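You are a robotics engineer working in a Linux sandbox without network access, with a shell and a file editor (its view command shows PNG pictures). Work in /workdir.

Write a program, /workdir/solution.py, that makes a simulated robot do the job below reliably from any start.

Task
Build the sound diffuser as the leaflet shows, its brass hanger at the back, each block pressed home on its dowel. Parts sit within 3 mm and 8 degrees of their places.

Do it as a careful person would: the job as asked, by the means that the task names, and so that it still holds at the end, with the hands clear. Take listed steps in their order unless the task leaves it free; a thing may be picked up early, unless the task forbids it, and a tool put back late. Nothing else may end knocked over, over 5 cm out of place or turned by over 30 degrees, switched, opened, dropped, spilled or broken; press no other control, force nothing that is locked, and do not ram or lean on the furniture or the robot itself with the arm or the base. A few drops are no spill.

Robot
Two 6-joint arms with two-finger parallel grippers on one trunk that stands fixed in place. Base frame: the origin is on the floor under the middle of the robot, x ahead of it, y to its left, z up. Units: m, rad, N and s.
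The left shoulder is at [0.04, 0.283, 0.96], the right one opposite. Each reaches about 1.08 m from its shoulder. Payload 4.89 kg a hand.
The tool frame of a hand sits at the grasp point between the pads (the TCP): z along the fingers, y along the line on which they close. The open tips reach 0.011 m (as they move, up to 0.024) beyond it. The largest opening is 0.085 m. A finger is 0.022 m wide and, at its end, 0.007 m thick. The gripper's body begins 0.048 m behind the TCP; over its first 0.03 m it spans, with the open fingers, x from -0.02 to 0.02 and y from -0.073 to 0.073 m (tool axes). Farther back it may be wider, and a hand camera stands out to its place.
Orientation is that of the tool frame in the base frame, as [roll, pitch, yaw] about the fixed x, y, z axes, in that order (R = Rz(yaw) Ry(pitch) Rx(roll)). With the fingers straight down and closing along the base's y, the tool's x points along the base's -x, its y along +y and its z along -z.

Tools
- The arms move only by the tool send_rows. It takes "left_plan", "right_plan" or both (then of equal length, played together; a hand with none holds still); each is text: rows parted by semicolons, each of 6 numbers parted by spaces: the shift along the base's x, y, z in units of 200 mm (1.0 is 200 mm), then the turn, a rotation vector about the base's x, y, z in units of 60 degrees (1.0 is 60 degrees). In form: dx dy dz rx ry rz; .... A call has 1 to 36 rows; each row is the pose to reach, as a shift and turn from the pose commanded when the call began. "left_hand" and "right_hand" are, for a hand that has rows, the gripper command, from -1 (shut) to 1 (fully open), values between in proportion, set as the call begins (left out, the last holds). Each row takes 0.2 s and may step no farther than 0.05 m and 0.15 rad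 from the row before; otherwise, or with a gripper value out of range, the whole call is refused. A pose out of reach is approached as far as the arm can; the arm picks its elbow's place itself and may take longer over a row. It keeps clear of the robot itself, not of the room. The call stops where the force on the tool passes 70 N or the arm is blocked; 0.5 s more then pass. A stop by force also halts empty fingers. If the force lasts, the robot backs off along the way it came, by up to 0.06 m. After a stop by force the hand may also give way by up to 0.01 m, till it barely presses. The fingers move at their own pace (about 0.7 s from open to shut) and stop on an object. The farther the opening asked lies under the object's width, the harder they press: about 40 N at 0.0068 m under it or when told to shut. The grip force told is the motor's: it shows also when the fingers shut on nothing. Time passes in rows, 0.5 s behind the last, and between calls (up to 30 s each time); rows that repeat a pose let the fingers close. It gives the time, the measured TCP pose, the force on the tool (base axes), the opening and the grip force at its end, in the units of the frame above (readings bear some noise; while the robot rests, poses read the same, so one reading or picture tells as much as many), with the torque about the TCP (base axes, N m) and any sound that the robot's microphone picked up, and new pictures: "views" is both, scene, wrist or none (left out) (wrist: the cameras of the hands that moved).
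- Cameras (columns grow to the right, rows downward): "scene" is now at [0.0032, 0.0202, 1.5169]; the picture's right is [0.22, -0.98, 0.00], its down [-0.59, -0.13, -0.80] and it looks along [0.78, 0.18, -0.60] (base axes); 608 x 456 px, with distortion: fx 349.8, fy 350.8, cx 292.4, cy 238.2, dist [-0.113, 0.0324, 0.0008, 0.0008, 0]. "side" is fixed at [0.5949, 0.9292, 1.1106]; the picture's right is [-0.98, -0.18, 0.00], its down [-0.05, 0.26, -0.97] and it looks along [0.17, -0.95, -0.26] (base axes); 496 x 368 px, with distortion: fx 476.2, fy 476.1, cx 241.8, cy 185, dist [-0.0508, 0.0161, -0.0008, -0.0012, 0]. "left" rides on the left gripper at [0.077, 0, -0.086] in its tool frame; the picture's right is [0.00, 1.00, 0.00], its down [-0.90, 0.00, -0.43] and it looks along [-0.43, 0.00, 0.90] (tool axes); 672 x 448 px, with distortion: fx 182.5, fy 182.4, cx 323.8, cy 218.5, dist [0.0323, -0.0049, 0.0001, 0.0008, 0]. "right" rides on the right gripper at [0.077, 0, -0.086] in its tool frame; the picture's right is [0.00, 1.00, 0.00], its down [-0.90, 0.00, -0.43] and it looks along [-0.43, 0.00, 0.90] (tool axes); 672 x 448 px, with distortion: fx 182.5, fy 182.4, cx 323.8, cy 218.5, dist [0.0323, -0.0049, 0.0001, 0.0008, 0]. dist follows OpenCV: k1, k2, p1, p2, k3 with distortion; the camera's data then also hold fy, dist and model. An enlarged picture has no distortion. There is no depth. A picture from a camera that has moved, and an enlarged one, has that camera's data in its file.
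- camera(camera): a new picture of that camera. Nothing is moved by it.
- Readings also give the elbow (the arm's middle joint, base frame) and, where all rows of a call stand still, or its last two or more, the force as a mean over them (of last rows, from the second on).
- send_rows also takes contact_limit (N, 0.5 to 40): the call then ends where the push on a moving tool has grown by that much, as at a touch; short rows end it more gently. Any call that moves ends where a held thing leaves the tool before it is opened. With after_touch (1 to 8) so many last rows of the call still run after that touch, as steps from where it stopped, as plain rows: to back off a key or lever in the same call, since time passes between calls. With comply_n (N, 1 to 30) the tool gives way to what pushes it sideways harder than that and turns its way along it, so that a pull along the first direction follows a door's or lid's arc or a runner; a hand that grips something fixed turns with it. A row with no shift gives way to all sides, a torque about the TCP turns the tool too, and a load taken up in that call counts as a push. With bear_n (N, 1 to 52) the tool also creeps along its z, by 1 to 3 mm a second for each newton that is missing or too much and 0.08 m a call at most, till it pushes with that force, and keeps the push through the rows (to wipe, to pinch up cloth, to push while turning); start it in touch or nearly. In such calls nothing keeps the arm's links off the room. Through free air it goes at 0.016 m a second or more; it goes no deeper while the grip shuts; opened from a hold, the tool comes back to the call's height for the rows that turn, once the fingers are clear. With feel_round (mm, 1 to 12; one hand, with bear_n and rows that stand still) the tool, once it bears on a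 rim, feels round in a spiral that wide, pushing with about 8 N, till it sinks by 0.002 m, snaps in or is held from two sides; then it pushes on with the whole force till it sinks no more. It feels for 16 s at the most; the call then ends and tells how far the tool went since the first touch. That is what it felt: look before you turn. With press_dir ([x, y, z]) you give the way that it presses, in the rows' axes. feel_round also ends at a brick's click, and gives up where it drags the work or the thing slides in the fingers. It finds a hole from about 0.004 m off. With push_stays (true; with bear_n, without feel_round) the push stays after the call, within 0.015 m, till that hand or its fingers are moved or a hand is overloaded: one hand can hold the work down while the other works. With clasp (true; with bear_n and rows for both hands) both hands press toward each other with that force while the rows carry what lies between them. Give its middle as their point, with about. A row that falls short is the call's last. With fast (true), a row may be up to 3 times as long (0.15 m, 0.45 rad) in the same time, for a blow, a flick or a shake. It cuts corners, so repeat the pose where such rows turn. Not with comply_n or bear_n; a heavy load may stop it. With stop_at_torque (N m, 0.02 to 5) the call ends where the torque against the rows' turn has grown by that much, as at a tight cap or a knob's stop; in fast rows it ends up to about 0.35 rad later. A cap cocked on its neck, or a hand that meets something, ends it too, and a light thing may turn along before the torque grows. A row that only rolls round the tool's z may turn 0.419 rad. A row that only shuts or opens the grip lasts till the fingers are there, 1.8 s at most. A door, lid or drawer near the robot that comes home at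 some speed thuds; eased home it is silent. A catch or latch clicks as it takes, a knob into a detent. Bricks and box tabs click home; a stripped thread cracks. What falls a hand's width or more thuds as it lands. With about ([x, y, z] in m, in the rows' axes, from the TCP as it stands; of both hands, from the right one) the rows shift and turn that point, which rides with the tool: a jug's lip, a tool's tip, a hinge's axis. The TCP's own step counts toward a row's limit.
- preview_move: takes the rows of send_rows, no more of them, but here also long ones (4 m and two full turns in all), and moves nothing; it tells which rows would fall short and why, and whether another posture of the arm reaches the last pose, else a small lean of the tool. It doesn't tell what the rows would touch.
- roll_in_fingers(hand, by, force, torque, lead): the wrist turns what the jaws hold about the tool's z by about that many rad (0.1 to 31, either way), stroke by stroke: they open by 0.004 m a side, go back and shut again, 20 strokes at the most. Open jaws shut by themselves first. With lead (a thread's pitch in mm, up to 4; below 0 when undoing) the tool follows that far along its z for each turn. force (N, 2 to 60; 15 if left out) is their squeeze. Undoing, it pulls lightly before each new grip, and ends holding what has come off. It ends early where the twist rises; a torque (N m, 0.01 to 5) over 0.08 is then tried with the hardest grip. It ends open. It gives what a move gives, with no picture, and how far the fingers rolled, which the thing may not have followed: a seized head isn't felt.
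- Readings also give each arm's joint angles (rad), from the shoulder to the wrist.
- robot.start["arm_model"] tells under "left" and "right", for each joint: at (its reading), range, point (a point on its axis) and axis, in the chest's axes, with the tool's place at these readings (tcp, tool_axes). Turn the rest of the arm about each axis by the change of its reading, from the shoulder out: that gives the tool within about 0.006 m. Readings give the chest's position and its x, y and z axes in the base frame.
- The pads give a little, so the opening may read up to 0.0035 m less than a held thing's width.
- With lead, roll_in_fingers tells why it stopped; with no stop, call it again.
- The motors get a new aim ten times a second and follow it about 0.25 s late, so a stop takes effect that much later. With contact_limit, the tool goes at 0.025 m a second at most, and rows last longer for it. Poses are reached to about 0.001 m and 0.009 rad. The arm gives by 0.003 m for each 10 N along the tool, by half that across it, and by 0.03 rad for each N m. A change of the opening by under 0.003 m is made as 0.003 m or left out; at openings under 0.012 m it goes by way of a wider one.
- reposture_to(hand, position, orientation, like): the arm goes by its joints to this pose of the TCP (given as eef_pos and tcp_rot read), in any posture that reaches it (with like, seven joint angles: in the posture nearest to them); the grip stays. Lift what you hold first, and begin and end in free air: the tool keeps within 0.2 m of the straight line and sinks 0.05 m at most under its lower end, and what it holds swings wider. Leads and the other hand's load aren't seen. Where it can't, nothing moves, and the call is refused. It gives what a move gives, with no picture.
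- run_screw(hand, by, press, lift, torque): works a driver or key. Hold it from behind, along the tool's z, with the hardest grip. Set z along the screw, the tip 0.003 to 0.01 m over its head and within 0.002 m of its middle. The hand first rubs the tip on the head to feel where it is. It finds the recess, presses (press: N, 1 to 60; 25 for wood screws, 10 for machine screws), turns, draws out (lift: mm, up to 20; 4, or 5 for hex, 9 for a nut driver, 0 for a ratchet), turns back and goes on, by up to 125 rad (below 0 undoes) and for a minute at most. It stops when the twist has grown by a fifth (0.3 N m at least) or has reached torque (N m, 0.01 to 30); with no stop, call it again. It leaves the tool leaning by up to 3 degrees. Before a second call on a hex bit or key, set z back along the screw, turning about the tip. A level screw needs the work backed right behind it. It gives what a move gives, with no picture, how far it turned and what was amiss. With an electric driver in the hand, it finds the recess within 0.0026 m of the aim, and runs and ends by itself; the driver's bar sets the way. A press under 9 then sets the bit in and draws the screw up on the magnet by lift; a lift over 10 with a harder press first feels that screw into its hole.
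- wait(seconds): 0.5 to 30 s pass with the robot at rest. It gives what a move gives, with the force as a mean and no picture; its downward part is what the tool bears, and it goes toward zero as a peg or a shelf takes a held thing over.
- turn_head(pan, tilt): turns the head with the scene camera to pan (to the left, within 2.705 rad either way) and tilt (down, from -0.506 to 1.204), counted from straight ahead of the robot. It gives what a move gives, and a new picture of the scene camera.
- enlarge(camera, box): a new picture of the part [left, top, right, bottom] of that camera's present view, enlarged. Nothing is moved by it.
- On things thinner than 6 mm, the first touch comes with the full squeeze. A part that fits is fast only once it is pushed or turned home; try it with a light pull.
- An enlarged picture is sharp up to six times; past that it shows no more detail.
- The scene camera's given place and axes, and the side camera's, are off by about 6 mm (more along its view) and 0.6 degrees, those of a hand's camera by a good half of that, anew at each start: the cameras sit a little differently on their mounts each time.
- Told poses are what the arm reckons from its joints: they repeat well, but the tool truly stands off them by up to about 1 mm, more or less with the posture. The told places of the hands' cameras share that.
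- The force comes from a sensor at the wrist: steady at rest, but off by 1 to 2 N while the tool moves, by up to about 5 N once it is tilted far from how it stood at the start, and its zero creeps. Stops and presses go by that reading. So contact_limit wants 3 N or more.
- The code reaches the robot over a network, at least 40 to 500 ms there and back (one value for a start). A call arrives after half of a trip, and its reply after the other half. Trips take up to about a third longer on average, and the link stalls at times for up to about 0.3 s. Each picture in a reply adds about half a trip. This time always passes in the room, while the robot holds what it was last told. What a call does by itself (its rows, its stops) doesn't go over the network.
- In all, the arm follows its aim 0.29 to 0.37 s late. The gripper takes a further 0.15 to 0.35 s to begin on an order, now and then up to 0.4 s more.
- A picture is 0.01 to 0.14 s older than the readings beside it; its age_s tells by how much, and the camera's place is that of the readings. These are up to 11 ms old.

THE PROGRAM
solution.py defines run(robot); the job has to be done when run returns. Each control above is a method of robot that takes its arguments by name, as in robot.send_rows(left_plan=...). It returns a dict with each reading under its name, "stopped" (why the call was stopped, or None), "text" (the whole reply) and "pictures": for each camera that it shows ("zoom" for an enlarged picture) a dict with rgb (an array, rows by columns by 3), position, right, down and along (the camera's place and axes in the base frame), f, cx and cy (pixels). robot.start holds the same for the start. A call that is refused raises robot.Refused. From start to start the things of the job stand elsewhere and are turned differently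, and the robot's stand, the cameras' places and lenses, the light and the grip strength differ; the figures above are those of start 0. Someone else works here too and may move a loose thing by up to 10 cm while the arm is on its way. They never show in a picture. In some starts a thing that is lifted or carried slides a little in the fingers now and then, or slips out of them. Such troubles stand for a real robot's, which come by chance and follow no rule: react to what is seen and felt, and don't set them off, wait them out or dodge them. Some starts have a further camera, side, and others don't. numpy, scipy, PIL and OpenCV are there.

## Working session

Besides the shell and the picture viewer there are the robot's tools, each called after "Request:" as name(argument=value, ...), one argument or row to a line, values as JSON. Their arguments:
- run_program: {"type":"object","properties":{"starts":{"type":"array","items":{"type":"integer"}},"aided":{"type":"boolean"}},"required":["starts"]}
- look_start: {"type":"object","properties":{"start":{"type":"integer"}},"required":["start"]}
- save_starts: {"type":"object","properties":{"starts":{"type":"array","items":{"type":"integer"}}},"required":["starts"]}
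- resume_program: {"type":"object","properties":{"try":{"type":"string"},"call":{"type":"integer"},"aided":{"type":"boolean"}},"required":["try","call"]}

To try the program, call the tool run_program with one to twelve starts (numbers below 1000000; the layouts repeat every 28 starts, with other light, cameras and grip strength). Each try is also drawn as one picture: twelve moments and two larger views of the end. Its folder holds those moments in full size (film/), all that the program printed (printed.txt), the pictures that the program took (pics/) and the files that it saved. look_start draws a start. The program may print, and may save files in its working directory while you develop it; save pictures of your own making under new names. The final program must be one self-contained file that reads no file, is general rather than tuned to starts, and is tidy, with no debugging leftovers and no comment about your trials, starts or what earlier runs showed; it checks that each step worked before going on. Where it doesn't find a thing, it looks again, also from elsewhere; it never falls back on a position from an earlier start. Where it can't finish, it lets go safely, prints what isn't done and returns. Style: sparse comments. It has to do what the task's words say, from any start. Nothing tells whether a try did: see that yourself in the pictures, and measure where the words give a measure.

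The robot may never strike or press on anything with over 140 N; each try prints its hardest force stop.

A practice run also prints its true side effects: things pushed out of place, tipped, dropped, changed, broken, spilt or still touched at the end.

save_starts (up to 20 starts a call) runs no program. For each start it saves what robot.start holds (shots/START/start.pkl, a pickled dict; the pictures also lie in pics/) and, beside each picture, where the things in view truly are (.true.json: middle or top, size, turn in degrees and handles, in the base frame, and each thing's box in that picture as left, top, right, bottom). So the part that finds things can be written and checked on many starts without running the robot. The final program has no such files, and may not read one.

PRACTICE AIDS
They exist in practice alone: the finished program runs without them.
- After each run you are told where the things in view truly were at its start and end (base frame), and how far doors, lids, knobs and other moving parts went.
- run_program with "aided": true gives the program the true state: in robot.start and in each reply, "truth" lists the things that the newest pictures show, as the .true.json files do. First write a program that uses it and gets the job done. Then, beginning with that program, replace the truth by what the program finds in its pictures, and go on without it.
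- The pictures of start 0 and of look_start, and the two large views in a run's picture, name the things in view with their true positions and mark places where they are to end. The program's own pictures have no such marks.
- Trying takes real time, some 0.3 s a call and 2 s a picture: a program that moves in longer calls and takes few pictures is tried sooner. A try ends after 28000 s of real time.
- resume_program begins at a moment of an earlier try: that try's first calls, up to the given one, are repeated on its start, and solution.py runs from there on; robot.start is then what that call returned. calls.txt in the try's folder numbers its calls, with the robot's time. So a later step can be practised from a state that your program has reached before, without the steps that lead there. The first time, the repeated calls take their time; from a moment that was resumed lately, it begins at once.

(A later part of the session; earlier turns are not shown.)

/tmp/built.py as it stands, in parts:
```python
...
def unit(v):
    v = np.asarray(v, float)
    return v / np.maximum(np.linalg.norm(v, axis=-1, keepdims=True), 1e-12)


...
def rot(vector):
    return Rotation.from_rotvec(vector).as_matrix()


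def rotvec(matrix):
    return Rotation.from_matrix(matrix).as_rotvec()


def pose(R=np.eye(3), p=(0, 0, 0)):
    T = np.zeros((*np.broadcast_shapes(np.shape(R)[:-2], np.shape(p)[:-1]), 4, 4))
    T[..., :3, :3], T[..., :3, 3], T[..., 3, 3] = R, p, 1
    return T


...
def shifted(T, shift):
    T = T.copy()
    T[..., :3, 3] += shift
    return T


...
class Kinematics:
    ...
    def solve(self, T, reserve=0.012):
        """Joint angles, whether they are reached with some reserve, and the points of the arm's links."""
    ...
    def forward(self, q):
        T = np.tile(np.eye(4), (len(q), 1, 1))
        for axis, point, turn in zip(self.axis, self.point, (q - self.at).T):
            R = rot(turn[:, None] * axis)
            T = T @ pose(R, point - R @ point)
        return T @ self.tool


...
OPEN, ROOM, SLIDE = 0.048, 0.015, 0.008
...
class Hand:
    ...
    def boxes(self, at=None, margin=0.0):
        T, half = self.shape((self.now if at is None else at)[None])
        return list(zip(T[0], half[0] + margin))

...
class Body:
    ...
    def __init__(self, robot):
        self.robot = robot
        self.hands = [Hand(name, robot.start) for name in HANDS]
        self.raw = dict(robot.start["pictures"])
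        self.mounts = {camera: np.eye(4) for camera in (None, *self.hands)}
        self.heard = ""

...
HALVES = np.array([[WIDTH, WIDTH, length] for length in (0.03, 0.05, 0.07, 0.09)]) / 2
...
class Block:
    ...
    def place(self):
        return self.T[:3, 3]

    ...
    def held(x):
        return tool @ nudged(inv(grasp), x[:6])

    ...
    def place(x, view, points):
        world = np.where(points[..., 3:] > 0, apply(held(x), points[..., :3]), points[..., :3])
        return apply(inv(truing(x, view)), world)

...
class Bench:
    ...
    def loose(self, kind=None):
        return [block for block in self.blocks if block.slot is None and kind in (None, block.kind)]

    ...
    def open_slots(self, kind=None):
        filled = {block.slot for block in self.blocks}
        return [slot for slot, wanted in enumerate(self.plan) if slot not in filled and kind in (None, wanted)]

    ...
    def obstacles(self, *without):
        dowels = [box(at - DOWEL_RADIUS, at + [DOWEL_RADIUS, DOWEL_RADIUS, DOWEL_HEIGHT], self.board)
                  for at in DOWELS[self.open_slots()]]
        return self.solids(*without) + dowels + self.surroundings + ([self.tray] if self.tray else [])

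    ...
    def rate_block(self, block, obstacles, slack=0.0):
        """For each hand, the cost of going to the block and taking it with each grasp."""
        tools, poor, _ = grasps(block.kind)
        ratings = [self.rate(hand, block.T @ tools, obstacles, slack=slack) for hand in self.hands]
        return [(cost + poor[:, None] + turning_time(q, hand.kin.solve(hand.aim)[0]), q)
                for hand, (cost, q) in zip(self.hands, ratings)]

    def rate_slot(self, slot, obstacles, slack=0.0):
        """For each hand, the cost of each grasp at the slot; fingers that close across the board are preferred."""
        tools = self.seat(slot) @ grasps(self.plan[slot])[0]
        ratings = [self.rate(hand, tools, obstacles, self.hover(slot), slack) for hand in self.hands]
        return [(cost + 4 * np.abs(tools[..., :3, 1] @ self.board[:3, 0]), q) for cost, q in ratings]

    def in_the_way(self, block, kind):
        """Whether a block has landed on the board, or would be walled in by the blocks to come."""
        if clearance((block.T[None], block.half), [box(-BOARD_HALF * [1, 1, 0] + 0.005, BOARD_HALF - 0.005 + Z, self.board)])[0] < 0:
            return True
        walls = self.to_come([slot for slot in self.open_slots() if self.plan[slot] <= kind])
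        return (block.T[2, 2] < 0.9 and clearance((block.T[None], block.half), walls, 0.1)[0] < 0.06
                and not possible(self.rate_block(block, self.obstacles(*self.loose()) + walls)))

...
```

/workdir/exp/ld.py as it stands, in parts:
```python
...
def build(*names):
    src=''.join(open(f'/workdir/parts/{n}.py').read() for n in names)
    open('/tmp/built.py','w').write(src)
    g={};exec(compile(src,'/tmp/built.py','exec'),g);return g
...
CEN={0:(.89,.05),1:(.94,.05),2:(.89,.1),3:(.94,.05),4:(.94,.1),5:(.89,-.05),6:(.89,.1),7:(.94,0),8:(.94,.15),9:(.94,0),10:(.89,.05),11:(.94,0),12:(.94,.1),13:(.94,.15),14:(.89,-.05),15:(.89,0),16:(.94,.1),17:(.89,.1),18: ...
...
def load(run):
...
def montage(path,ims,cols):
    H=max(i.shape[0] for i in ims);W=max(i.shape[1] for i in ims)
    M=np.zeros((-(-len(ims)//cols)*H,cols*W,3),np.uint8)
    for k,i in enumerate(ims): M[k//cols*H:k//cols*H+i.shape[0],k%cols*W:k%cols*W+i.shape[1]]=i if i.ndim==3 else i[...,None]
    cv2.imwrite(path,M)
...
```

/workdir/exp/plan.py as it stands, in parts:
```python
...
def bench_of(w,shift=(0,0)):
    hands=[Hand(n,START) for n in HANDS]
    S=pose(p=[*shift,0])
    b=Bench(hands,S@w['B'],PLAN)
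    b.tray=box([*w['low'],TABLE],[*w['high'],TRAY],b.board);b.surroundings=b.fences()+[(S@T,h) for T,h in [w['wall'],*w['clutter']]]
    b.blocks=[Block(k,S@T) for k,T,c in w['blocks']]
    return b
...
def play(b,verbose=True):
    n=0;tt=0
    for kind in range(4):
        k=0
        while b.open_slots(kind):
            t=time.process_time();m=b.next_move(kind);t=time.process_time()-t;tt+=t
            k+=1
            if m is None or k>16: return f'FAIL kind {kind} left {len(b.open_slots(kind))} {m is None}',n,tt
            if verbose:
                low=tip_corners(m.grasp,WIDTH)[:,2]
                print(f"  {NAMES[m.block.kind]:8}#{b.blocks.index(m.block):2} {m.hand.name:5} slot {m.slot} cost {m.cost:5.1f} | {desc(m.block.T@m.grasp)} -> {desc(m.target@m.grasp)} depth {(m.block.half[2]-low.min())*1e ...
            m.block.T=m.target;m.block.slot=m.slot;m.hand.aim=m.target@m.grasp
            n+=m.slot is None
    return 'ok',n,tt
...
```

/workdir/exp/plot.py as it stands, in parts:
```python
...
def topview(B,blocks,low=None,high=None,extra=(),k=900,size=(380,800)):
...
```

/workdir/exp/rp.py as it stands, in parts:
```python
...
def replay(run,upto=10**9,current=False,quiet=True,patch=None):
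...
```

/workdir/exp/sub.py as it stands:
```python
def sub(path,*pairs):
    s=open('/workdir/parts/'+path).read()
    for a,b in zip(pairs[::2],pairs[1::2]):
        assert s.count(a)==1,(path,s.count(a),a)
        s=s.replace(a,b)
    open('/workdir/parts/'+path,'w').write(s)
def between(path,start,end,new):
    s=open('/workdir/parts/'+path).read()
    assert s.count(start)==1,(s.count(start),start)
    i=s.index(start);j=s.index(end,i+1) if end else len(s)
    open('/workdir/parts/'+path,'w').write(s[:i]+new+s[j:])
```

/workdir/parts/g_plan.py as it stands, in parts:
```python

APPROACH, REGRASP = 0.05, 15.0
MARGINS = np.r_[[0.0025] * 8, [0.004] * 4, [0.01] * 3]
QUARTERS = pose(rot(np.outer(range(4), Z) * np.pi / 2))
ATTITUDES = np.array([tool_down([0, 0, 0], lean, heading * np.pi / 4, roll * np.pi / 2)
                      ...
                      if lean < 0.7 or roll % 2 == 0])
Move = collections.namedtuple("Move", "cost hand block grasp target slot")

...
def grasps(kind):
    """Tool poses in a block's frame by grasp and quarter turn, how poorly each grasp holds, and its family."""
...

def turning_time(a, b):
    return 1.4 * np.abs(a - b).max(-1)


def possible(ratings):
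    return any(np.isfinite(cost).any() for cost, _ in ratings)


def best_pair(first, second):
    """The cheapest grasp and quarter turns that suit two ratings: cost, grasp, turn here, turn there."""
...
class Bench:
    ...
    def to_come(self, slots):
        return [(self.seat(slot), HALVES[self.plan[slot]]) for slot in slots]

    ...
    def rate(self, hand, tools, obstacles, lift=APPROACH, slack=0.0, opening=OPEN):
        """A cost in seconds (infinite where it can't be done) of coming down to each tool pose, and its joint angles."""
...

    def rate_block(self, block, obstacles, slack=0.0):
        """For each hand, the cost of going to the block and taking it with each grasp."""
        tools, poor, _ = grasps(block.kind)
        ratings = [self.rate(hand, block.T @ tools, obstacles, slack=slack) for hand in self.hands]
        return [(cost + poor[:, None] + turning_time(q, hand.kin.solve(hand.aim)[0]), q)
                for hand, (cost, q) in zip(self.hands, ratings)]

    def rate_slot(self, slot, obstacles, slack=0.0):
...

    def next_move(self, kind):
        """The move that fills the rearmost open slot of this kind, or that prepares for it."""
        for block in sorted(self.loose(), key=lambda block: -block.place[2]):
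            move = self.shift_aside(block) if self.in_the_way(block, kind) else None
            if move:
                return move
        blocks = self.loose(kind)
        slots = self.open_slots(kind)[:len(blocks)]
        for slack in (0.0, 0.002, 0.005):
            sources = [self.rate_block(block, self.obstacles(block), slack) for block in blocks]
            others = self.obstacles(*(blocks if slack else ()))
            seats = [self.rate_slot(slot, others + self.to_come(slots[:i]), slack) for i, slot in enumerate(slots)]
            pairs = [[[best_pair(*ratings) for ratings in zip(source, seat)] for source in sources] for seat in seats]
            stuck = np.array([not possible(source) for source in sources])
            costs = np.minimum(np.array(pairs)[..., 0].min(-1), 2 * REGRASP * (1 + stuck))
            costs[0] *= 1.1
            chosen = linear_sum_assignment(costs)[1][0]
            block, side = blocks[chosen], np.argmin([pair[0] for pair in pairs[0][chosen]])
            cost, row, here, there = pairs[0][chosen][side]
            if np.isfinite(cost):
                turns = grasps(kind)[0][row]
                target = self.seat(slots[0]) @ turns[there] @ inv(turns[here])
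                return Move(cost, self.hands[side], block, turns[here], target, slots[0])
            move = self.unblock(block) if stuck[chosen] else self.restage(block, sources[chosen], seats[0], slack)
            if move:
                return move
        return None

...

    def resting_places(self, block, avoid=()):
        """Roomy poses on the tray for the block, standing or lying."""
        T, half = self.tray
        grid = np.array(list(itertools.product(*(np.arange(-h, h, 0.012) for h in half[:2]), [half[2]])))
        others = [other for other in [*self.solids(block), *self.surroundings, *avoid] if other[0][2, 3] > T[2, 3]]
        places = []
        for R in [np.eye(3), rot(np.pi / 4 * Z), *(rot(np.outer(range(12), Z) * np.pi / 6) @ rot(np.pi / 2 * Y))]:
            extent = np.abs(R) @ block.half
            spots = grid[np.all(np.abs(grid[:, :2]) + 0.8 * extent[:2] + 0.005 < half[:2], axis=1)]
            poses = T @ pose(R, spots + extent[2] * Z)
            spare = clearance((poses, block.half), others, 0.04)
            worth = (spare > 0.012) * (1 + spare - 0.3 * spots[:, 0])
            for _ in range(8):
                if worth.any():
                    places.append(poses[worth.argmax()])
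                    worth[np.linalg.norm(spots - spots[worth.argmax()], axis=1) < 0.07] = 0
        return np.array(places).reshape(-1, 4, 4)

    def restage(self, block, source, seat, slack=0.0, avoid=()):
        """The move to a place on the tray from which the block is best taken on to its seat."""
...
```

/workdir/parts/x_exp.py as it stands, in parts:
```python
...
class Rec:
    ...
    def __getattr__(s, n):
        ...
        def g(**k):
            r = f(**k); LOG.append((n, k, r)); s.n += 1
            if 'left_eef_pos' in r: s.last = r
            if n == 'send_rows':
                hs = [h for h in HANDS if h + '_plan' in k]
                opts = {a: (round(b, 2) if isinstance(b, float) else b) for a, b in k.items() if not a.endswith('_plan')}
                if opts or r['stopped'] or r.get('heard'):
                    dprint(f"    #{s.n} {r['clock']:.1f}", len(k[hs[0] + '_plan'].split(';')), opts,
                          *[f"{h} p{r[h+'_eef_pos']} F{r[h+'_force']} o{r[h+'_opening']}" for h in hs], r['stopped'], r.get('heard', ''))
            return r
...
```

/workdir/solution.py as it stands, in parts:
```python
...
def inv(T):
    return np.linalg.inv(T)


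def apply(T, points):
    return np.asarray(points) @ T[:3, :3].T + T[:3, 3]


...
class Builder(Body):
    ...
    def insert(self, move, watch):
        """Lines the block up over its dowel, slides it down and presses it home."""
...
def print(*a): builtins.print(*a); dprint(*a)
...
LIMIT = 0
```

```bash
cd /workdir
cat > exp/worlds.py <<'E'
"""merges the surveyed worlds of runs 013/014 into exp/world.pkl and checks them against the told truth"""
import sys;sys.path.insert(0,'/workdir/exp')
from ld import *
W=pickle.load(open('/workdir/exp/world.pkl','rb'))
for d in sorted(glob.glob('/workdir/runs/01[34]_*')):
    s=int(d.split('start')[1]);w=pickle.load(open(d+'/world.pkl','rb'));B=w['B']
    T,h=w['tray'];c=apply(inv(B),T[:3,3])
    W[s%28]=dict(B=B,blocks=w['blocks'],low=(c-h)[:2],high=(c+h)[:2],wall=w['sur'][4],clutter=w['sur'][5:])
    seen={}
    for f in glob.glob(f'/workdir/shots/{s%28}/pics/*.true.json'):
        import json
        for x in json.load(open(f))['things']:
            if x['name']=='diffuser block': seen[tuple(x['centre'])]=x
    P=np.array([T[:3,3] for _,T,_ in w['blocks']])
    err=np.array([P[np.linalg.norm(P-c,axis=1).argmin()]-c for c in seen])
    print(s,len(P),''.join('RNTD'[k] for k in w['plan'])=='DNTDRRTNRTTRDNDNDRTN','B',(B[:3,3]-[*CEN[s%28],.772])*1e3,'mean',err.mean(0).round(4)*1e3,'max',(np.abs(err).max(0)*1e3).round(1),'tray',(c-h)[:2].round(3),(c+h)[:2].round(3),'cert',np.sort([c for _,_,c in w['blocks']])[:2].round(1),len(w['sur']))
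pickle.dump(W,open('/workdir/exp/world.pkl','wb'))
E
python exp/worlds.py; grep -h " known \| board \[" runs/01[34]_*/debug.txt | cut -c1-110 | awk '/known/{print}' | sort | cut -c12- | uniq -c
```

```text
29 20 True B [ 0.7621  1.0125 -1.076 ] mean [ 0.6  1.2 -0.8] max [1.3 2.3 1.8] tray [-0.179 -0.344] [0.104 0.347] cert [0.  0.8] 7
30 20 True B [ 1.2902 -0.2164 -0.1631] mean [ 1.4 -0.3  0.1] max [2.2 1.1 0.6] tray [-0.179 -0.344] [0.104 0.344] cert [0.8 0.8] 7
31 20 True B [-0.2774 -0.2828 -0.2275] mean [-0.3  0.2 -0.1] max [0.8 1.8 1.1] tray [-0.179 -0.344] [0.104 0.344] cert [1.9 2. ] 7
34 20 True B [ 1.1114 -1.273   0.182 ] mean [ 1.  -1.3  0.7] max [1.3 2.  1.3] tray [-0.179 -0.344] [0.104 0.347] cert [0. 2.] 7
35 20 True B [ 0.6094 -0.5053 -0.7796] mean [ 0.8  0.  -1. ] max [2.3 1.6 3.1] tray [-0.179 -0.347] [0.104 0.347] cert [0. 0.] 7
37 20 True B [ 0.5122 -0.9212 -0.3815] mean [ 0.3 -0.6  0.5] max [1.1 2.  1.4] tray [-0.182 -0.347] [0.104 0.347] cert [0. 2.] 7
38 20 True B [ 0.4899 -0.0265 -0.3198] mean [0.3 0.1 0.4] max [1.1 1.9 1.5] tray [-0.179 -0.347] [0.104 0.347] cert [0.5 2. ] 7
39 20 True B [ 0.3885 -0.4182 -0.4931] mean [ 0.2  0.2 -0.4] max [2.  1.6 2.2] tray [-0.182 -0.347] [0.104 0.404] cert [0. 0.] 7
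40 20 True B [ 0.0969 -0.6232 -0.5685] mean [ 0.  -0.1 -0.3] max [0.7 1.2 1.7] tray [-0.179 -0.344] [0.104 0.347] cert [0. 4.] 7
42 20 True B [ 0.587  -0.2719 -0.9752] mean [ 0.3 -0.  -0. ] max [1.3 0.9 0.6] tray [-0.179 -0.344] [0.104 0.344] cert [0.  0.6] 7
43 20 True B [-0.0837 -0.3832  0.3645] mean [-0.4 -0.4  1.4] max [1.2 1.6 2.3] tray [-0.179 -0.344] [0.104 0.347] cert [1.2 2. ] 7
44 20 True B [-0.2834 -1.4578 -0.3181] mean [-0.3 -1.4  0. ] max [1.  1.7 1. ] tray [-0.179 -0.344] [0.104 0.347] cert [0. 2.] 7
45 20 True B [-0.7193 -0.9104 -0.111 ] mean [-1.  -0.6  0.3] max [2.3 1.7 1.3] tray [-0.179 -0.344] [0.104 0.344] cert [2. 2.] 7
47 20 True B [-0.5081 -0.5239 -0.2606] mean [-0.7 -0.7  0.1] max [2.2 1.  0.6] tray [-0.182 -0.347] [0.104 0.347] cert [2.  2.1] 7
48 20 True B [-0.4407  0.0061 -0.1845] mean [-0.5  0.2  0.1] max [1.2 0.8 0.9] tray [-0.179 -0.344] [0.104 0.347] cert [2.  2.3] 7
49 20 True B [-0.261   0.277  -0.3448] mean [-0.4  0.3 -0.1] max [2.1 1.6 1.9] tray [-0.179 -0.344] [0.104 0.347] cert [0.  0.5] 7
51 20 True B [ 0.1944 -0.1443 -0.6877] mean [ 0.2 -0.1 -0.6] max [0.5 0.9 1.1] tray [-0.179 -0.347] [0.104 0.344] cert [0. 2.] 7
52 20 True B [-0.1081 -0.9301 -0.2678] mean [-0.  -0.9  0.2] max [0.8 1.7 0.9] tray [-0.179 -0.344] [0.104 0.347] cert [0.  1.6] 7
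54 20 True B [ 0.5084 -0.2988  0.1183] mean [0.4 0.5 0.6] max [1.4 1.2 1.2] tray [-0.182 -0.347] [0.104 0.353] cert [1.4 1.8] 7
55 20 True B [ 0.1691  0.2141 -0.6216] mean [ 0.2  0.5 -0.3] max [0.8 1.3 1.7] tray [-0.182 -0.347] [0.104 0.347] cert [0.8 2. ] 7
     20 known [5 5 5 5] [5 5 5 5]
```

```bash
cd /workdir && (OMP_NUM_THREADS=1 timeout 550 python exp/plan.py 2>&1 | cut -c1-150)
```

```text
[528, 512, 452, 448] 0.383436738
0 [0.8892 0.0501] ('ok', 0, 6.610064622999999)
4 [0.9397 0.0997] ('ok', 4, 6.566933327000007)
5 [ 0.89   -0.0496] ('ok', 1, 7.220049677000006)
8 [0.9394 0.149 ] ('ok', 4, 6.380214872)
13 [0.9393 0.1502] ('ok', 3, 5.909100751)
18 [ 0.9385 -0.0493] ('ok', 5, 8.252682653000008)
22 [0.9393 0.0002] ('ok', 5, 5.536785888000011)
25 [0.89   0.1497] ('ok', 2, 5.094789249000023)
1 [0.9408 0.051 ] ('ok', 1, 4.203275967000032)
2 [0.8913 0.0998] ('ok', 2, 5.695926640000003)
3 [0.9397 0.0497] ('ok', 4, 7.32799606800004)
6 [0.8911 0.0987] ('ok', 2, 7.652490982000003)
7 [ 0.9406 -0.0005] ('ok', 3, 6.570711854999985)
9 [ 0.9405 -0.0009] ('ok', 3, 7.021355980000038)
10 [0.8905 0.05  ] ('ok', 1, 7.8211611879999765)
11 [ 0.9404 -0.0004] ('ok', 5, 8.534330626)
12 [0.9401 0.0994] ('FAIL kind 0 left 5 False', 16, 15.99024930600001)
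14 [ 0.8906 -0.0503] ('ok', 6, 11.022323229000008)
15 [ 0.8899 -0.0004] ('ok', 4, 8.936380890999999)
16 [0.9397 0.0985] ('ok', 2, 6.560773539000024)
17 [0.8893 0.0991] ('ok', 3, 7.817143546999915)
19 [0.9395 0.0495] ('FAIL kind 3 left 1 True', 3, 7.561915940000034)
20 [0.8896 0.05  ] ('ok', 3, 8.805754777000004)
21 [0.9397 0.1003] ('ok', 4, 7.352720158000039)
23 [ 0.8902 -0.0001] ('ok', 4, 8.233650714000163)
24 [0.8899 0.0491] ('ok', 5, 9.854399371999989)
26 [0.8905 0.0997] ('ok', 5, 9.759961010000069)
27 [0.8902 0.0002] ('ok', 2, 8.10921730399997)
```

```bash
cd /workdir && OMP_NUM_THREADS=1 python exp/plan.py 12 | cut -c1-170 | head -6; OMP_NUM_THREADS=1 python exp/plan.py 19 | cut -c1-170 | tail -8; cat exp/plot.py | head -30; python - <<'E'
import sys;sys.path.insert(0,'/workdir/exp')
from plan import *
for s in (12,19,3,21,16,8):
    b=bench_of(W[s])
    for x in b.loose(3):
        if x.T[2,2]<.5: print(s,x.place.round(3),apply(inv(b.board),x.place).round(3),x.T[:3,2].round(2),[[int(np.isfinite(c).sum()) for c,_ in b.rate_block(x,o,sl)] for o,sl in ((b.obstacles(x),0),(b.obstacles(*b.loose()),0),(b.obstacles(*b.loose()),.005))])
E
```

```text
[528, 512, 452, 448] 0.3928685420000001
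  red     #10 left  slot None cost  42.2 | lean  47 head -115 cam top -> lean  38 head   -0 cam und depth 22 t 1.08 (array([-0.15, -0.16,  0.  ]), array([-1.,  0.,  0.]))
  red     #10 right slot None cost  38.8 | lean   0 head  180 cam top -> lean   0 head  180 cam top depth 24 t 0.80 (array([-0.15, -0.16,  0.  ]), array([-1.,  0.,  0.]))
  red     #10 right slot None cost  37.5 | lean   0 head  180 cam top -> lean   0 head  180 cam top depth 24 t 0.84 (array([-0.15, -0.16,  0.  ]), array([-1.,  0.,  0.]))
  red     #10 right slot None cost  37.5 | lean   0 head  180 cam top -> lean   0 head  180 cam top depth 24 t 0.80 (array([-0.15, -0.16,  0.  ]), array([-1.,  0.,  0.]))
  red     #10 right slot None cost  37.5 | lean   0 head  180 cam top -> lean   0 head  180 cam top depth 24 t 0.81 (array([-0.15, -0.16,  0.  ]), array([-1.,  0.,  0.]))
  teal    #18 right slot 18 cost   5.9 | lean  23 head   90 cam und -> lean  68 head    0 cam top depth 16 t 0.07 
  brown   #17 left  slot 0 cost   3.1 | lean  30 head   -2 cam und -> lean  30 head    0 cam und depth 22 t 0.26 
  brown   # 7 right slot None cost  10.4 | lean   8 head   72 cam und -> lean   8 head   90 cam und depth 54 t 0.52 (array([-0.16, -0.23,  0.  ]), array([-0.,  1.,  0.]))
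  brown   # 7 right slot 3 cost   7.0 | lean  45 head  -90 cam top -> lean  45 head    0 cam und depth 16 t 0.26 
  brown   #13 left  slot 12 cost   2.0 | lean  22 head    3 cam und -> lean  23 head    0 cam und depth 22 t 0.21 
  brown   #19 left  slot None cost   6.5 | lean   9 head  -91 cam top -> lean   0 head   90 cam und depth 54 t 0.55 (array([-0.16,  0.21,  0.  ]), array([-0.,  1.,  0.]))
  brown   #19 left  slot 14 cost   4.6 | lean  38 head  -90 cam top -> lean  53 head    0 cam und depth 22 t 0.15 
19 [0.9395 0.0495] ('FAIL kind 3 left 1 True', 3, 7.767582996)
import sys;sys.path.insert(0,'/workdir/exp')
from ld import *
COL=[(40,40,220),(150,200,230),(160,150,20),(30,60,100)]
def topview(B,blocks,low=None,high=None,extra=(),k=900,size=(380,800)):
    im=np.full((*size,3),245,np.uint8)
    def px(p):
        q=apply(inv(B),p); return np.stack([size[1]/2-q[...,1]*k,size[0]*0.3-q[...,0]*k],-1).astype(np.int32)
    def hull(T,h,col,th=-1):
        cv2.drawContours(im,[cv2.convexHull(px(apply(T,CORNERS*h)))],0,col,th)
    if low is not None: hull(*box([*low,0],[*high,0],B),(200,200,200))
    for T,h in jig_boxes(B)[:5]: hull(T,h,(120,170,200),1)
    for i,(kind,T,*r) in sorted(enumerate(blocks),key=lambda e:e[1][1][2,3]):
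        hull(T,HALVES[kind],COL[kind]); hull(T,HALVES[kind],(0,0,0),1)
        if abs(T[2,2])<.9 or T[2,2]<0: cv2.circle(im,tuple(px(apply(T,-HALVES[kind][2]*Z))),4,(0,255,0),-1)
        cv2.putText(im,str(i),tuple(px(T[:3,3])+[-6,4]),0,.4,(255,255,255) if kind!=1 else (0,0,0),1)
    for T,h in extra: hull(T,h,(255,0,255),1)
    return im
if __name__=='__main__':
    W=pickle.load(open('/workdir/exp/world.pkl','rb'))
    ims=[]
    for s,w in W.items():
        im=topview(w['B'],w['blocks'],w['low'],w['high'],[w['wall']]+w['clutter']);cv2.putText(im,f"{s} {w['B'][:2,3].round(2)}",(5,370),0,.6,(0,0,0),1);ims.append(im)
    montage('/workdir/pics/m.png',ims,2)
12 [ 0.969 -0.158  0.771] [ 0.03  -0.257 -0.   ] [-0.15  0.99 -0.01] [[0, 0], [0, 0], [0, 0]]
19 [ 0.993 -0.127  0.773] [ 0.053 -0.177  0.001] [ 0.65 -0.76 -0.  ] [[3, 0], [3, 0], [32, 32]]
19 [ 0.942 -0.226  0.773] [ 0.002 -0.275  0.001] [0.29 0.96 0.  ] [[0, 36], [0, 170], [0, 172]]
19 [0.917 0.403 0.771] [-0.022  0.353 -0.   ] [ 0.34  0.93 -0.15] [[56, 0], [216, 0], [224, 0]]
3 [ 0.992 -0.168  0.773] [ 0.053 -0.217  0.001] [ 0.73  0.68 -0.01] [[0, 16], [0, 104], [0, 124]]
21 [0.909 0.289 0.773] [-0.031  0.189  0.001] [ 0.46  0.89 -0.  ] [[145, 0], [235, 0], [248, 10]]
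21 [0.94  0.392 0.773] [-0.     0.292  0.001] [0.99 0.11 0.  ] [[2, 0], [83, 0], [91, 0]]
21 [0.924 0.46  0.771] [-0.016  0.36  -0.001] [-0.14  0.98 -0.15] [[42, 0], [154, 0], [184, 0]]
21 [ 0.977 -0.102  0.775] [ 0.037 -0.202  0.003] [-0.43 -0.9  -0.01] [[0, 78], [0, 92], [0, 98]]
16 [0.945 0.252 0.773] [0.005 0.153 0.002] [ 0.97 -0.25 -0.  ] [[96, 0], [155, 0], [172, 0]]
16 [0.943 0.461 0.77 ] [ 0.003  0.362 -0.002] [-0.66  0.74 -0.12] [[0, 0], [0, 0], [24, 0]]
16 [ 0.971 -0.163  0.773] [ 0.031 -0.262  0.001] [-0.72 -0.7  -0.01] [[0, 24], [0, 120], [0, 124]]
16 [ 0.972 -0.1    0.773] [ 0.032 -0.198  0.001] [-0.91 -0.42  0.01] [[0, 0], [0, 114], [0, 120]]
16 [0.921 0.389 0.772] [-0.018  0.291  0.   ] [ 0.33 -0.94  0.01] [[30, 0], [184, 0], [206, 0]]
8 [ 0.994 -0.058  0.772] [ 0.055 -0.207 -0.   ] [ 0.87  0.49 -0.  ] [[0, 0], [0, 58], [0, 80]]
```

```bash
cd /workdir && python - <<'E'
import sys;sys.path.insert(0,'/workdir/exp')
from plan import *
from plot import topview
b=bench_of(W[12])
for x in b.loose(0): print(b.blocks.index(x),x.place.round(3),x.T[:3,2].round(2),round(x.certainty,1),[int(np.isfinite(c).sum()) for c,_ in b.rate_block(x,b.obstacles(x))])
for slot in b.open_slots(0):
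    print(slot,[[int(np.isfinite(c).sum()) for c,_ in b.rate_slot(slot,o,s)] for o,s in ((b.obstacles(),0),(b.obstacles(*b.loose()),0),(b.obstacles(),.002),(b.obstacles(),.005))])
print([b.in_the_way(x,0) for x in b.loose()])
montage('/workdir/pics/m.png',[topview(W[s]['B'],W[s]['blocks'],W[s]['low'],W[s]['high'],[W[s]['wall']]+W[s]['clutter']) for s in (12,19)],1)
E
```

```text
2 [0.783 0.24  0.769] [ 0.01 -0.    1.  ] 0.0 [261, 127]
4 [0.717 0.315 0.76 ] [ 0.02 -0.01  1.  ] 0.0 [363, 96]
6 [0.784 0.31  0.769] [ 0.01 -0.01  1.  ] 0.0 [175, 6]
10 [0.741 0.172 0.765] [-0.21  0.    0.98] 0.0 [475, 336]
12 [0.798 0.091 0.769] [0. 0. 1.] 0.0 [227, 102]
4 [[0, 0], [48, 38], [61, 36], [80, 48]]
5 [[19, 0], [120, 0], [84, 0], [124, 0]]
8 [[64, 32], [84, 59], [119, 49], [159, 67]]
11 [[95, 32], [164, 49], [157, 50], [211, 64]]
17 [[200, 97], [228, 134], [274, 124], [365, 177]]
[np.False_, np.False_, np.False_, np.False_, np.False_, np.False_, np.False_, np.False_, np.False_, np.False_, np.False_, np.False_, np.False_, np.False_, np.False_, np.False_, np.False_, np.False_, np.False_, np.False_]
```

View /workdir/pics/m.png

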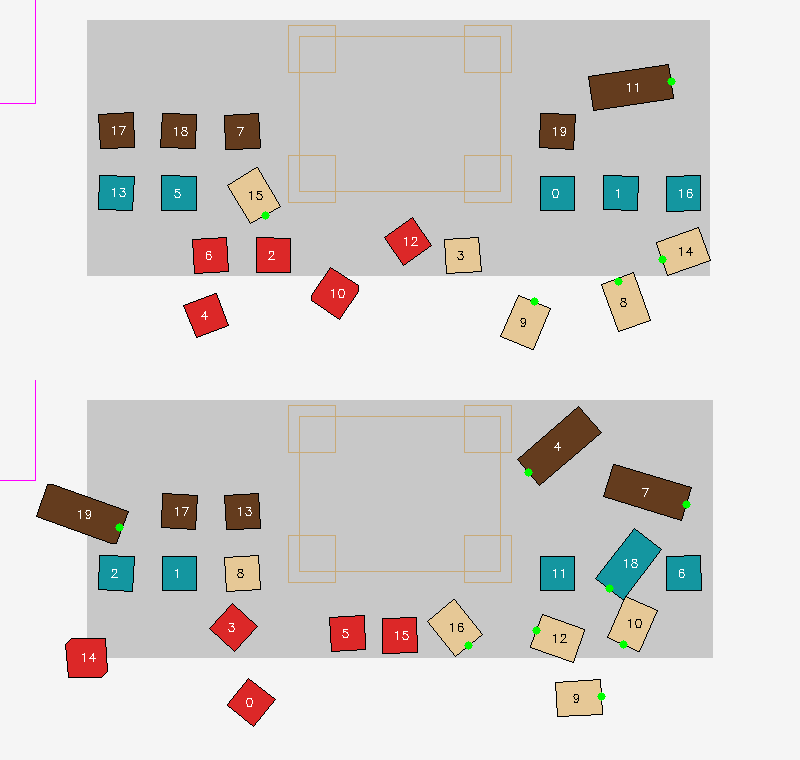

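```bash
cd /workdir
cat > /tmp/col.py <<'E'
import sys;sys.path.insert(0,'/workdir/exp')
from rp import *
import copy
def collect(run):
    out=[]
    def patch(g):
        B=g['Builder'];mg=B.measure_grasp;lk=B.look;cur={}
        def look(self,*a,**k):
            v=lk(self,*a,**k);cur.setdefault('views',[]).append(v);return v
        def m(self,hand,slot,*a):
            cur.clear()
            cur.update(slot=slot,hand=hand.name,now=hand.now,aim=hand.aim,grasp=hand.grasp,kind=hand.held.kind,board=self.bench.board,plan=self.bench.plan,blocks=[(b.kind,b.T,b.slot) for b in self.bench.blocks if b is not hand.held])
            r=mg(self,hand,slot,*a);o=dict(cur);o.update(n=self.robot.n,after=hand.grasp,board2=self.bench.board)
            o['views']=[dict(image=v.image.astype(np.uint8),T=v.T,told=v.told,f=v.f,centre=v.centre,hidden=v.hidden) for v in o['views']]
            out.append(o);return r
        B.measure_grasp=m;B.look=look
    b,g,L=replay(run,patch=patch)
    for o in out:
        o['next']=[(k,{a:v for a,v in r.items() if a not in('pictures','text')}) for n,k,r in L[o['n']+1:o['n']+4] if n=='send_rows']
    return out
for run in sys.argv[1:]: pickle.dump(collect(run),open(f'/workdir/exp/held_{run}.pkl','wb'))
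E
export OMP_NUM_THREADS=1; python /tmp/col.py 012_start0 012_start5 & python /tmp/col.py 012_start13 012_start18; wait; ls -la exp/held_*; python - <<'E'
import sys;sys.path.insert(0,'/workdir/exp')
from ld import *
D=[]
for f in sorted(glob.glob('exp/held_012*')):
    for o in pickle.load(open(f,'rb')):
        foot=-HALVES[o['kind']][2]*Z
        d=apply(o['now']@inv(o['grasp']),foot)-apply(o['aim']@inv(o['grasp']),foot)
        D.append(np.r_[d*1e3,rotvec(o['now'][:3,:3]@o['aim'][:3,:3].T)*1e3])
D=np.array(D);print(len(D),D.mean(0),D.std(0),np.abs(D).max(0))
E
```

```text
-rw-r--r-- 1 agent agent 43755265 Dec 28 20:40 exp/held_012_start0.pkl
-rw-r--r-- 1 agent agent 38295616 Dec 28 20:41 exp/held_012_start13.pkl
-rw-r--r-- 1 agent agent 38287148 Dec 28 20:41 exp/held_012_start18.pkl
-rw-r--r-- 1 agent agent 40110456 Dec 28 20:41 exp/held_012_start5.pkl
88 [-0.1088 -0.0757 -0.0554 -0.3493  0.8275  0.1728] [0.3365 0.3714 0.3352 2.395  2.8669 2.6366] [1.0384 1.1819 0.7343 7.353  8.2353 6.1252]
```

```bash
cd /workdir && sed -n 60,78p runs/012_start13/printed.txt | cut -c1-220; grep -n " pick " runs/012_start13/printed.txt | sort -t'[' -k2 | head -3; grep -n "MOVE brown" runs/012_start13/printed.txt | cut -c1-150; python - <<'E'
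import sys;sys.path.insert(0,'/workdir/exp')
from ld import *
W=pickle.load(open('exp/world.pkl','rb'))
for k,T,c in W[13]['blocks']:
    if k==3: print(T[:3,3],T[:3,2])
E
```

```text
#82  155 MOVE natural at [0.7823 0.0073 0.7786] z[-0. -0.  1.] c8.0 left slot 1 cost 3.2 | lean  30 head   -1 cam und -> lean  30 head    0 cam und
  #84  159 pick [0.8297] [0.8889] [21.] [ 0.0018  0.0031 -0.0025] [-0.0093  0.0071  0.0071]
    #85 161.8 4 {'contact_limit': 8} left p[0.7787, 0.0106, 0.8194] F[-1.5, -1.5, 3.5] o0.048 stopped in row 4 (left hand): the force on the tool changed by as much as was asked; the commanded pose now lies on the row's 
the fingers met something on their way down; looking again
  #104  192 follow [0.0006 0.0023 0.0007] 78.0814 86
  #104  192 follow [0.0021 0.0026 0.0002] 259.0 313
  #104  192 follow [ 0.0038  0.0029 -0.0004] 58.0 63
  #104  192 follow [ 0.0027  0.0012 -0.0015] 141.5415 172
  #104  192 follow [0.0004 0.0017 0.0028] 106.1906 126
  #104  192 follow [0. 0. 0.] 0 4
  #104  192 follow [0. 0. 0.] 0 2
  #104  192 follow [ 0.0024  0.0014 -0.0005] 27.0 27
  #104  192 follow [0.0075 0.0007 0.0014] 23.0 25
  #104  192 follow [0. 0. 0.] 0 0
  #104  192 follow [0. 0. 0.] 0 0
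  #104  192 follow [ 0.0027  0.0008 -0.0026] 248.7256 297
  #104  192 follow [0.0004 0.0016 0.002 ] 231.3592 286
  #104  192 known [0 1 0 1] [5 5 5 5]
#104  192 MOVE natural at [0.7948 0.0654 0.7788] z[0.   0.01 1.  ] c8.0 left slot 1 cost 3.5 | lean  30 head    6 cam und -> lean  30 head    0 cam und
332:  #382  839 pick [0.4442] [0.8] [12.] [-0.0013 -0.0005 -0.0017] [ 0.0148  0.0105 -0.0016]
286:  #334  719 pick [0.646] [0.6477] [21.] [-0.0005 -0.0003 -0.0006] [ 0.0066 -0.0157  0.0176]
99:  #126  254 pick [0.6723] [0.875] [16.] [-0.0027  0.0017 -0.0003] [ 0.0222 -0.004   0.0488]
285:#332  713 MOVE brown at [0.979  0.0029 0.773 ] z[ 1.   -0.05  0.02] c30.0 left slot None cost 13.6 | lean  31 head   -6 cam und -> lean  30 head  
291:#339  733 MOVE brown at [0.9203 0.3953 0.7972] z[0.01 0.01 1.  ] c58.0 left slot 0 cost 3.8 | lean  22 head   88 cam und -> lean  23 head    0 cam
301:#349  757 MOVE brown at [0.7832 0.3558 0.771 ] z[-0.01  1.    0.  ] c32.0 left slot 3 cost 6.4 | lean  52 head  -90 cam top -> lean  38 head    0 
311:#359  782 MOVE brown at [0.9195 0.3262 0.7983] z[0.01 0.   1.  ] c54.8 left slot 12 cost 1.9 | lean  22 head    4 cam und -> lean  23 head    0 ca
321:#369  802 MOVE brown at [0.9348 0.4862 0.7694] z[-0.99 -0.11 -0.02] c35.5 left slot 14 cost 7.4 | lean  39 head    7 cam und -> lean  52 head    0
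331:#379  827 MOVE brown at [ 0.9648 -0.118   0.776 ] z[-0.51  0.86  0.01] c8.0 left slot 16 cost 12.5 | lean  37 head  -62 cam top -> lean  52 head  
[0.9195 0.3256 0.7998] [ 0.0034 -0.0012  1.    ]
[ 0.9655 -0.1184  0.7743] [-0.499   0.8663 -0.0202]
[0.9342 0.4871 0.7721] [-0.9919 -0.1266  0.0141]
[0.9781 0.0018 0.7735] [ 0.9987 -0.05    0.0041]
[0.9194 0.3949 0.7984] [-0.002   0.0008  1.    ]
```

```bash
cd /workdir && mkdir -p exp/bak && cp -r parts exp/bak/parts_012 && python - <<'E'
import sys;sys.path.insert(0,'exp')
from sub import *
sub('g_plan.py',
'''APPROACH, REGRASP = 0.05, 15.0
''','''APPROACH, REGRASP = 0.05, 15.0
SLACKS, TWISTS = (0.0, 0.002, 0.005), (0.0, 0.25, -0.25, 0.45, -0.45, 0.62, -0.62)
''',
'''"cost hand block grasp target slot")''','''"cost hand block grasp target slot twist", defaults=[0.0])''',
'''def turning_time(a, b):''','''def squared(grasp):
    """The grasp after the pads have turned the block square to themselves and centred it."""
    T = inv(grasp)
    normal = T[:3, np.abs(T[1, :3]).argmax()]
    axis = np.cross(normal * np.sign(normal[1]), Y)
    T = pose(rot(unit(axis) * np.arcsin(np.linalg.norm(axis)))) @ T
    return inv(shifted(T, -T[1, 3] * Y))


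def twisted(tools, twist):
    """Tool poses turned about the upright through the pads, so that shutting turns the block their way."""
    R, reach = rot(twist * Z), 0.012 * tools[..., :3, 2]
    return pose(R @ tools[..., :3, :3], tools[..., :3, 3] + reach - reach @ R.T)


def gape(twist):
    return OPEN + 0.06 * abs(twist)


def turning_time(a, b):''',
'''    def rate_block(self, block, obstacles, slack=0.0):
        """For each hand, the cost of going to the block and taking it with each grasp."""
        tools, poor, _ = grasps(block.kind)
        ratings = [self.rate(hand, block.T @ tools, obstacles, slack=slack) for hand in self.hands]
        return [(cost + poor[:, None] + turning_time(q, hand.kin.solve(hand.aim)[0]), q)
                for hand, (cost, q) in zip(self.hands, ratings)]
''','''    def rate_block(self, block, obstacles, slack=0.0, twist=0.0):
        """For each hand, the cost of going to the block and taking it with each grasp."""
        tools, poor, _ = grasps(block.kind)
        tools, ratings = twisted(block.T @ tools, twist), []
        for hand in self.hands:
            cost, q = self.rate(hand, tools, obstacles, slack=slack)
            if twist:
                cost += 3 * poor[:, None] + self.rate(hand, tools, obstacles + [block.box], slack=slack, opening=gape(twist))[0]
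            ratings.append((cost + poor[:, None] + turning_time(q, hand.kin.solve(hand.aim)[0]), q))
        return ratings
''')
between('g_plan.py','    def next_move(self, kind):','    def resting_places','''    def next_move(self, kind, slacks=SLACKS):
        """The move that fills the rearmost open slot of this kind, or that prepares for it."""
        for block in sorted(self.loose(), key=lambda block: -block.place[2]):
            move = self.fetch(block, slacks[0]) if self.in_the_way(block, kind) else None
            if move:
                return move
        blocks = self.loose(kind)
        slots = self.open_slots(kind)[:len(blocks)]
        for slack in slacks:
            sources = [self.rate_block(block, self.obstacles(block), slack) for block in blocks]
            seats = [self.rate_slot(slot, self.obstacles() + self.to_come(slots[:i]), slack) for i, slot in enumerate(slots)]
            pairs = [[[best_pair(*ratings) for ratings in zip(source, seat)] for source in sources] for seat in seats]
            stuck = np.array([not possible(source) for source in sources])
            costs = np.minimum(np.array(pairs)[..., 0].min(-1), 2 * REGRASP * (1 + stuck))
            costs[0] *= 1.1
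            chosen = linear_sum_assignment(costs)[1][0]
            block, side = blocks[chosen], np.argmin([pair[0] for pair in pairs[0][chosen]])
            cost, row, here, there = pairs[0][chosen][side]
            if np.isfinite(cost):
                turns = grasps(kind)[0][row]
                target = self.seat(slots[0]) @ turns[there] @ inv(turns[here])
                return Move(cost, self.hands[side], block, turns[here], target, slots[0])
            if possible(seats[0]):
                move = self.fetch(block, slack, seats[0])
            else:
                move = self.make_room(functools.partial(self.rate_slot, slots[0], slack=slack), slack)
            if move:
                return move
        return None

    def fetch(self, block, slack, seat=None, avoid=(), waiting=()):
        """A move that takes the block to a handier place, or first takes away what keeps the fingers from it."""
        seat = seat or self.rate_slot(self.open_slots(block.kind)[0], self.obstacles(*self.loose()), slack)
        for twist in TWISTS:
            rating = functools.partial(self.rate_block, block, slack=slack, twist=twist)
            source = rating(self.obstacles(block))
            if possible(source):
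                move = self.restage(block, source, seat, slack, avoid)
                return move and move._replace(twist=twist)
            move = self.make_room(rating, slack, [*waiting, block]) if len(waiting) < 2 else None
            if move:
                return move
        return None

    def make_room(self, rating, slack, waiting=()):
        """A move that takes away one of the fewest loose blocks that make a rating impossible."""
        def without(blocks):
            return rating(self.obstacles(*waiting[-1:], *blocks))

        blockers = [block for block in self.loose() if block not in waiting]
        if not possible(without(blockers)):
            return None
        for block in sorted(blockers, key=lambda block: -block.place[0]):
            rest = [other for other in blockers if other is not block]
            blockers = rest if possible(without(rest)) else blockers
        hand, (cost, q) = min(zip(self.hands, without(blockers)), key=lambda option: option[1][0].min())
        arm = hand.boxes(hand.kin.forward(q.reshape(-1, 6)[[cost.argmin()]])[0], 0.02)
        return next(filter(None, (self.fetch(block, slack, None, arm, waiting) for block in blockers)), None)

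''')
E
sed -i 's/m=b.next_move(kind);/m=b.next_move(kind,SLACKS[min(idle\/\/5,2):]);/; s/            n+=m.slot is None/            n+=m.slot is None;idle=idle+1 if m.slot is None else 0/; s/    n=0;tt=0/    n=0;tt=0;idle=0/; s/depth {(m.block/tw {m.twist} depth {(m.block/; s/k>16/k>20/' exp/plan.py
export OMP_NUM_THREADS=1;  python exp/plan.py 12 19 | cut -c1-180 | grep -E "None|^[0-9]"
```

```text
  brown   #19 right slot None cost   5.6 | lean  23 head   -2 cam und -> lean  23 head  -45 cam und tw 0.0 depth 22 t 1.87 (array([-0.14, -0.21,  0.03]), array([0., 0., 1.]))
  natural #14 right slot None cost  10.4 | lean   0 head -146 cam und -> lean   0 head -120 cam und tw 0.0 depth 59 t 0.54 (array([-0.14, -0.04,  0.  ]), array([-0.5, -0.9,  0. ]))
  natural #15 left  slot None cost   8.1 | lean   0 head -143 cam top -> lean   0 head   90 cam und tw 0.0 depth 34 t 0.50 (array([-0.15,  0.11,  0.  ]), array([0., 1., 0.]))
  brown   #11 right slot None cost  24.1 | lean  45 head  -81 cam und -> lean  45 head   90 cam top tw 0.45 depth 58 t 0.37 (array([-0.15, -0.1 ,  0.03]), array([0., 0., 1.]))
12 [0.9401 0.0994] ('ok', 4, 8.098663668000002)
  brown   # 4 right slot None cost  22.2 | lean  30 head  -49 cam top -> lean  30 head   90 cam top tw 0.25 depth 51 t 0.34 (array([-0.16, -0.2 ,  0.  ]), array([-0.,  1.,  0.]))
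  teal    #18 right slot None cost   8.4 | lean   0 head   85 cam top -> lean   0 head  -90 cam und tw 0.0 depth 44 t 0.46 (array([-0.16, -0.31,  0.  ]), array([ 0., -1.,  0.]))
  brown   # 7 right slot None cost   8.3 | lean  15 head   72 cam und -> lean  15 head   90 cam und tw 0.0 depth 53 t 0.43 (array([-0.16, -0.3 ,  0.  ]), array([-0.,  1.,  0.]))
  brown   #19 left  slot None cost   6.4 | lean   9 head  -91 cam top -> lean   0 head   90 cam und tw 0.0 depth 54 t 0.43 (array([-0.16,  0.21,  0.  ]), array([-0.,  1.,  0.]))
19 [0.9395 0.0495] ('ok', 4, 6.677574736000002)
```

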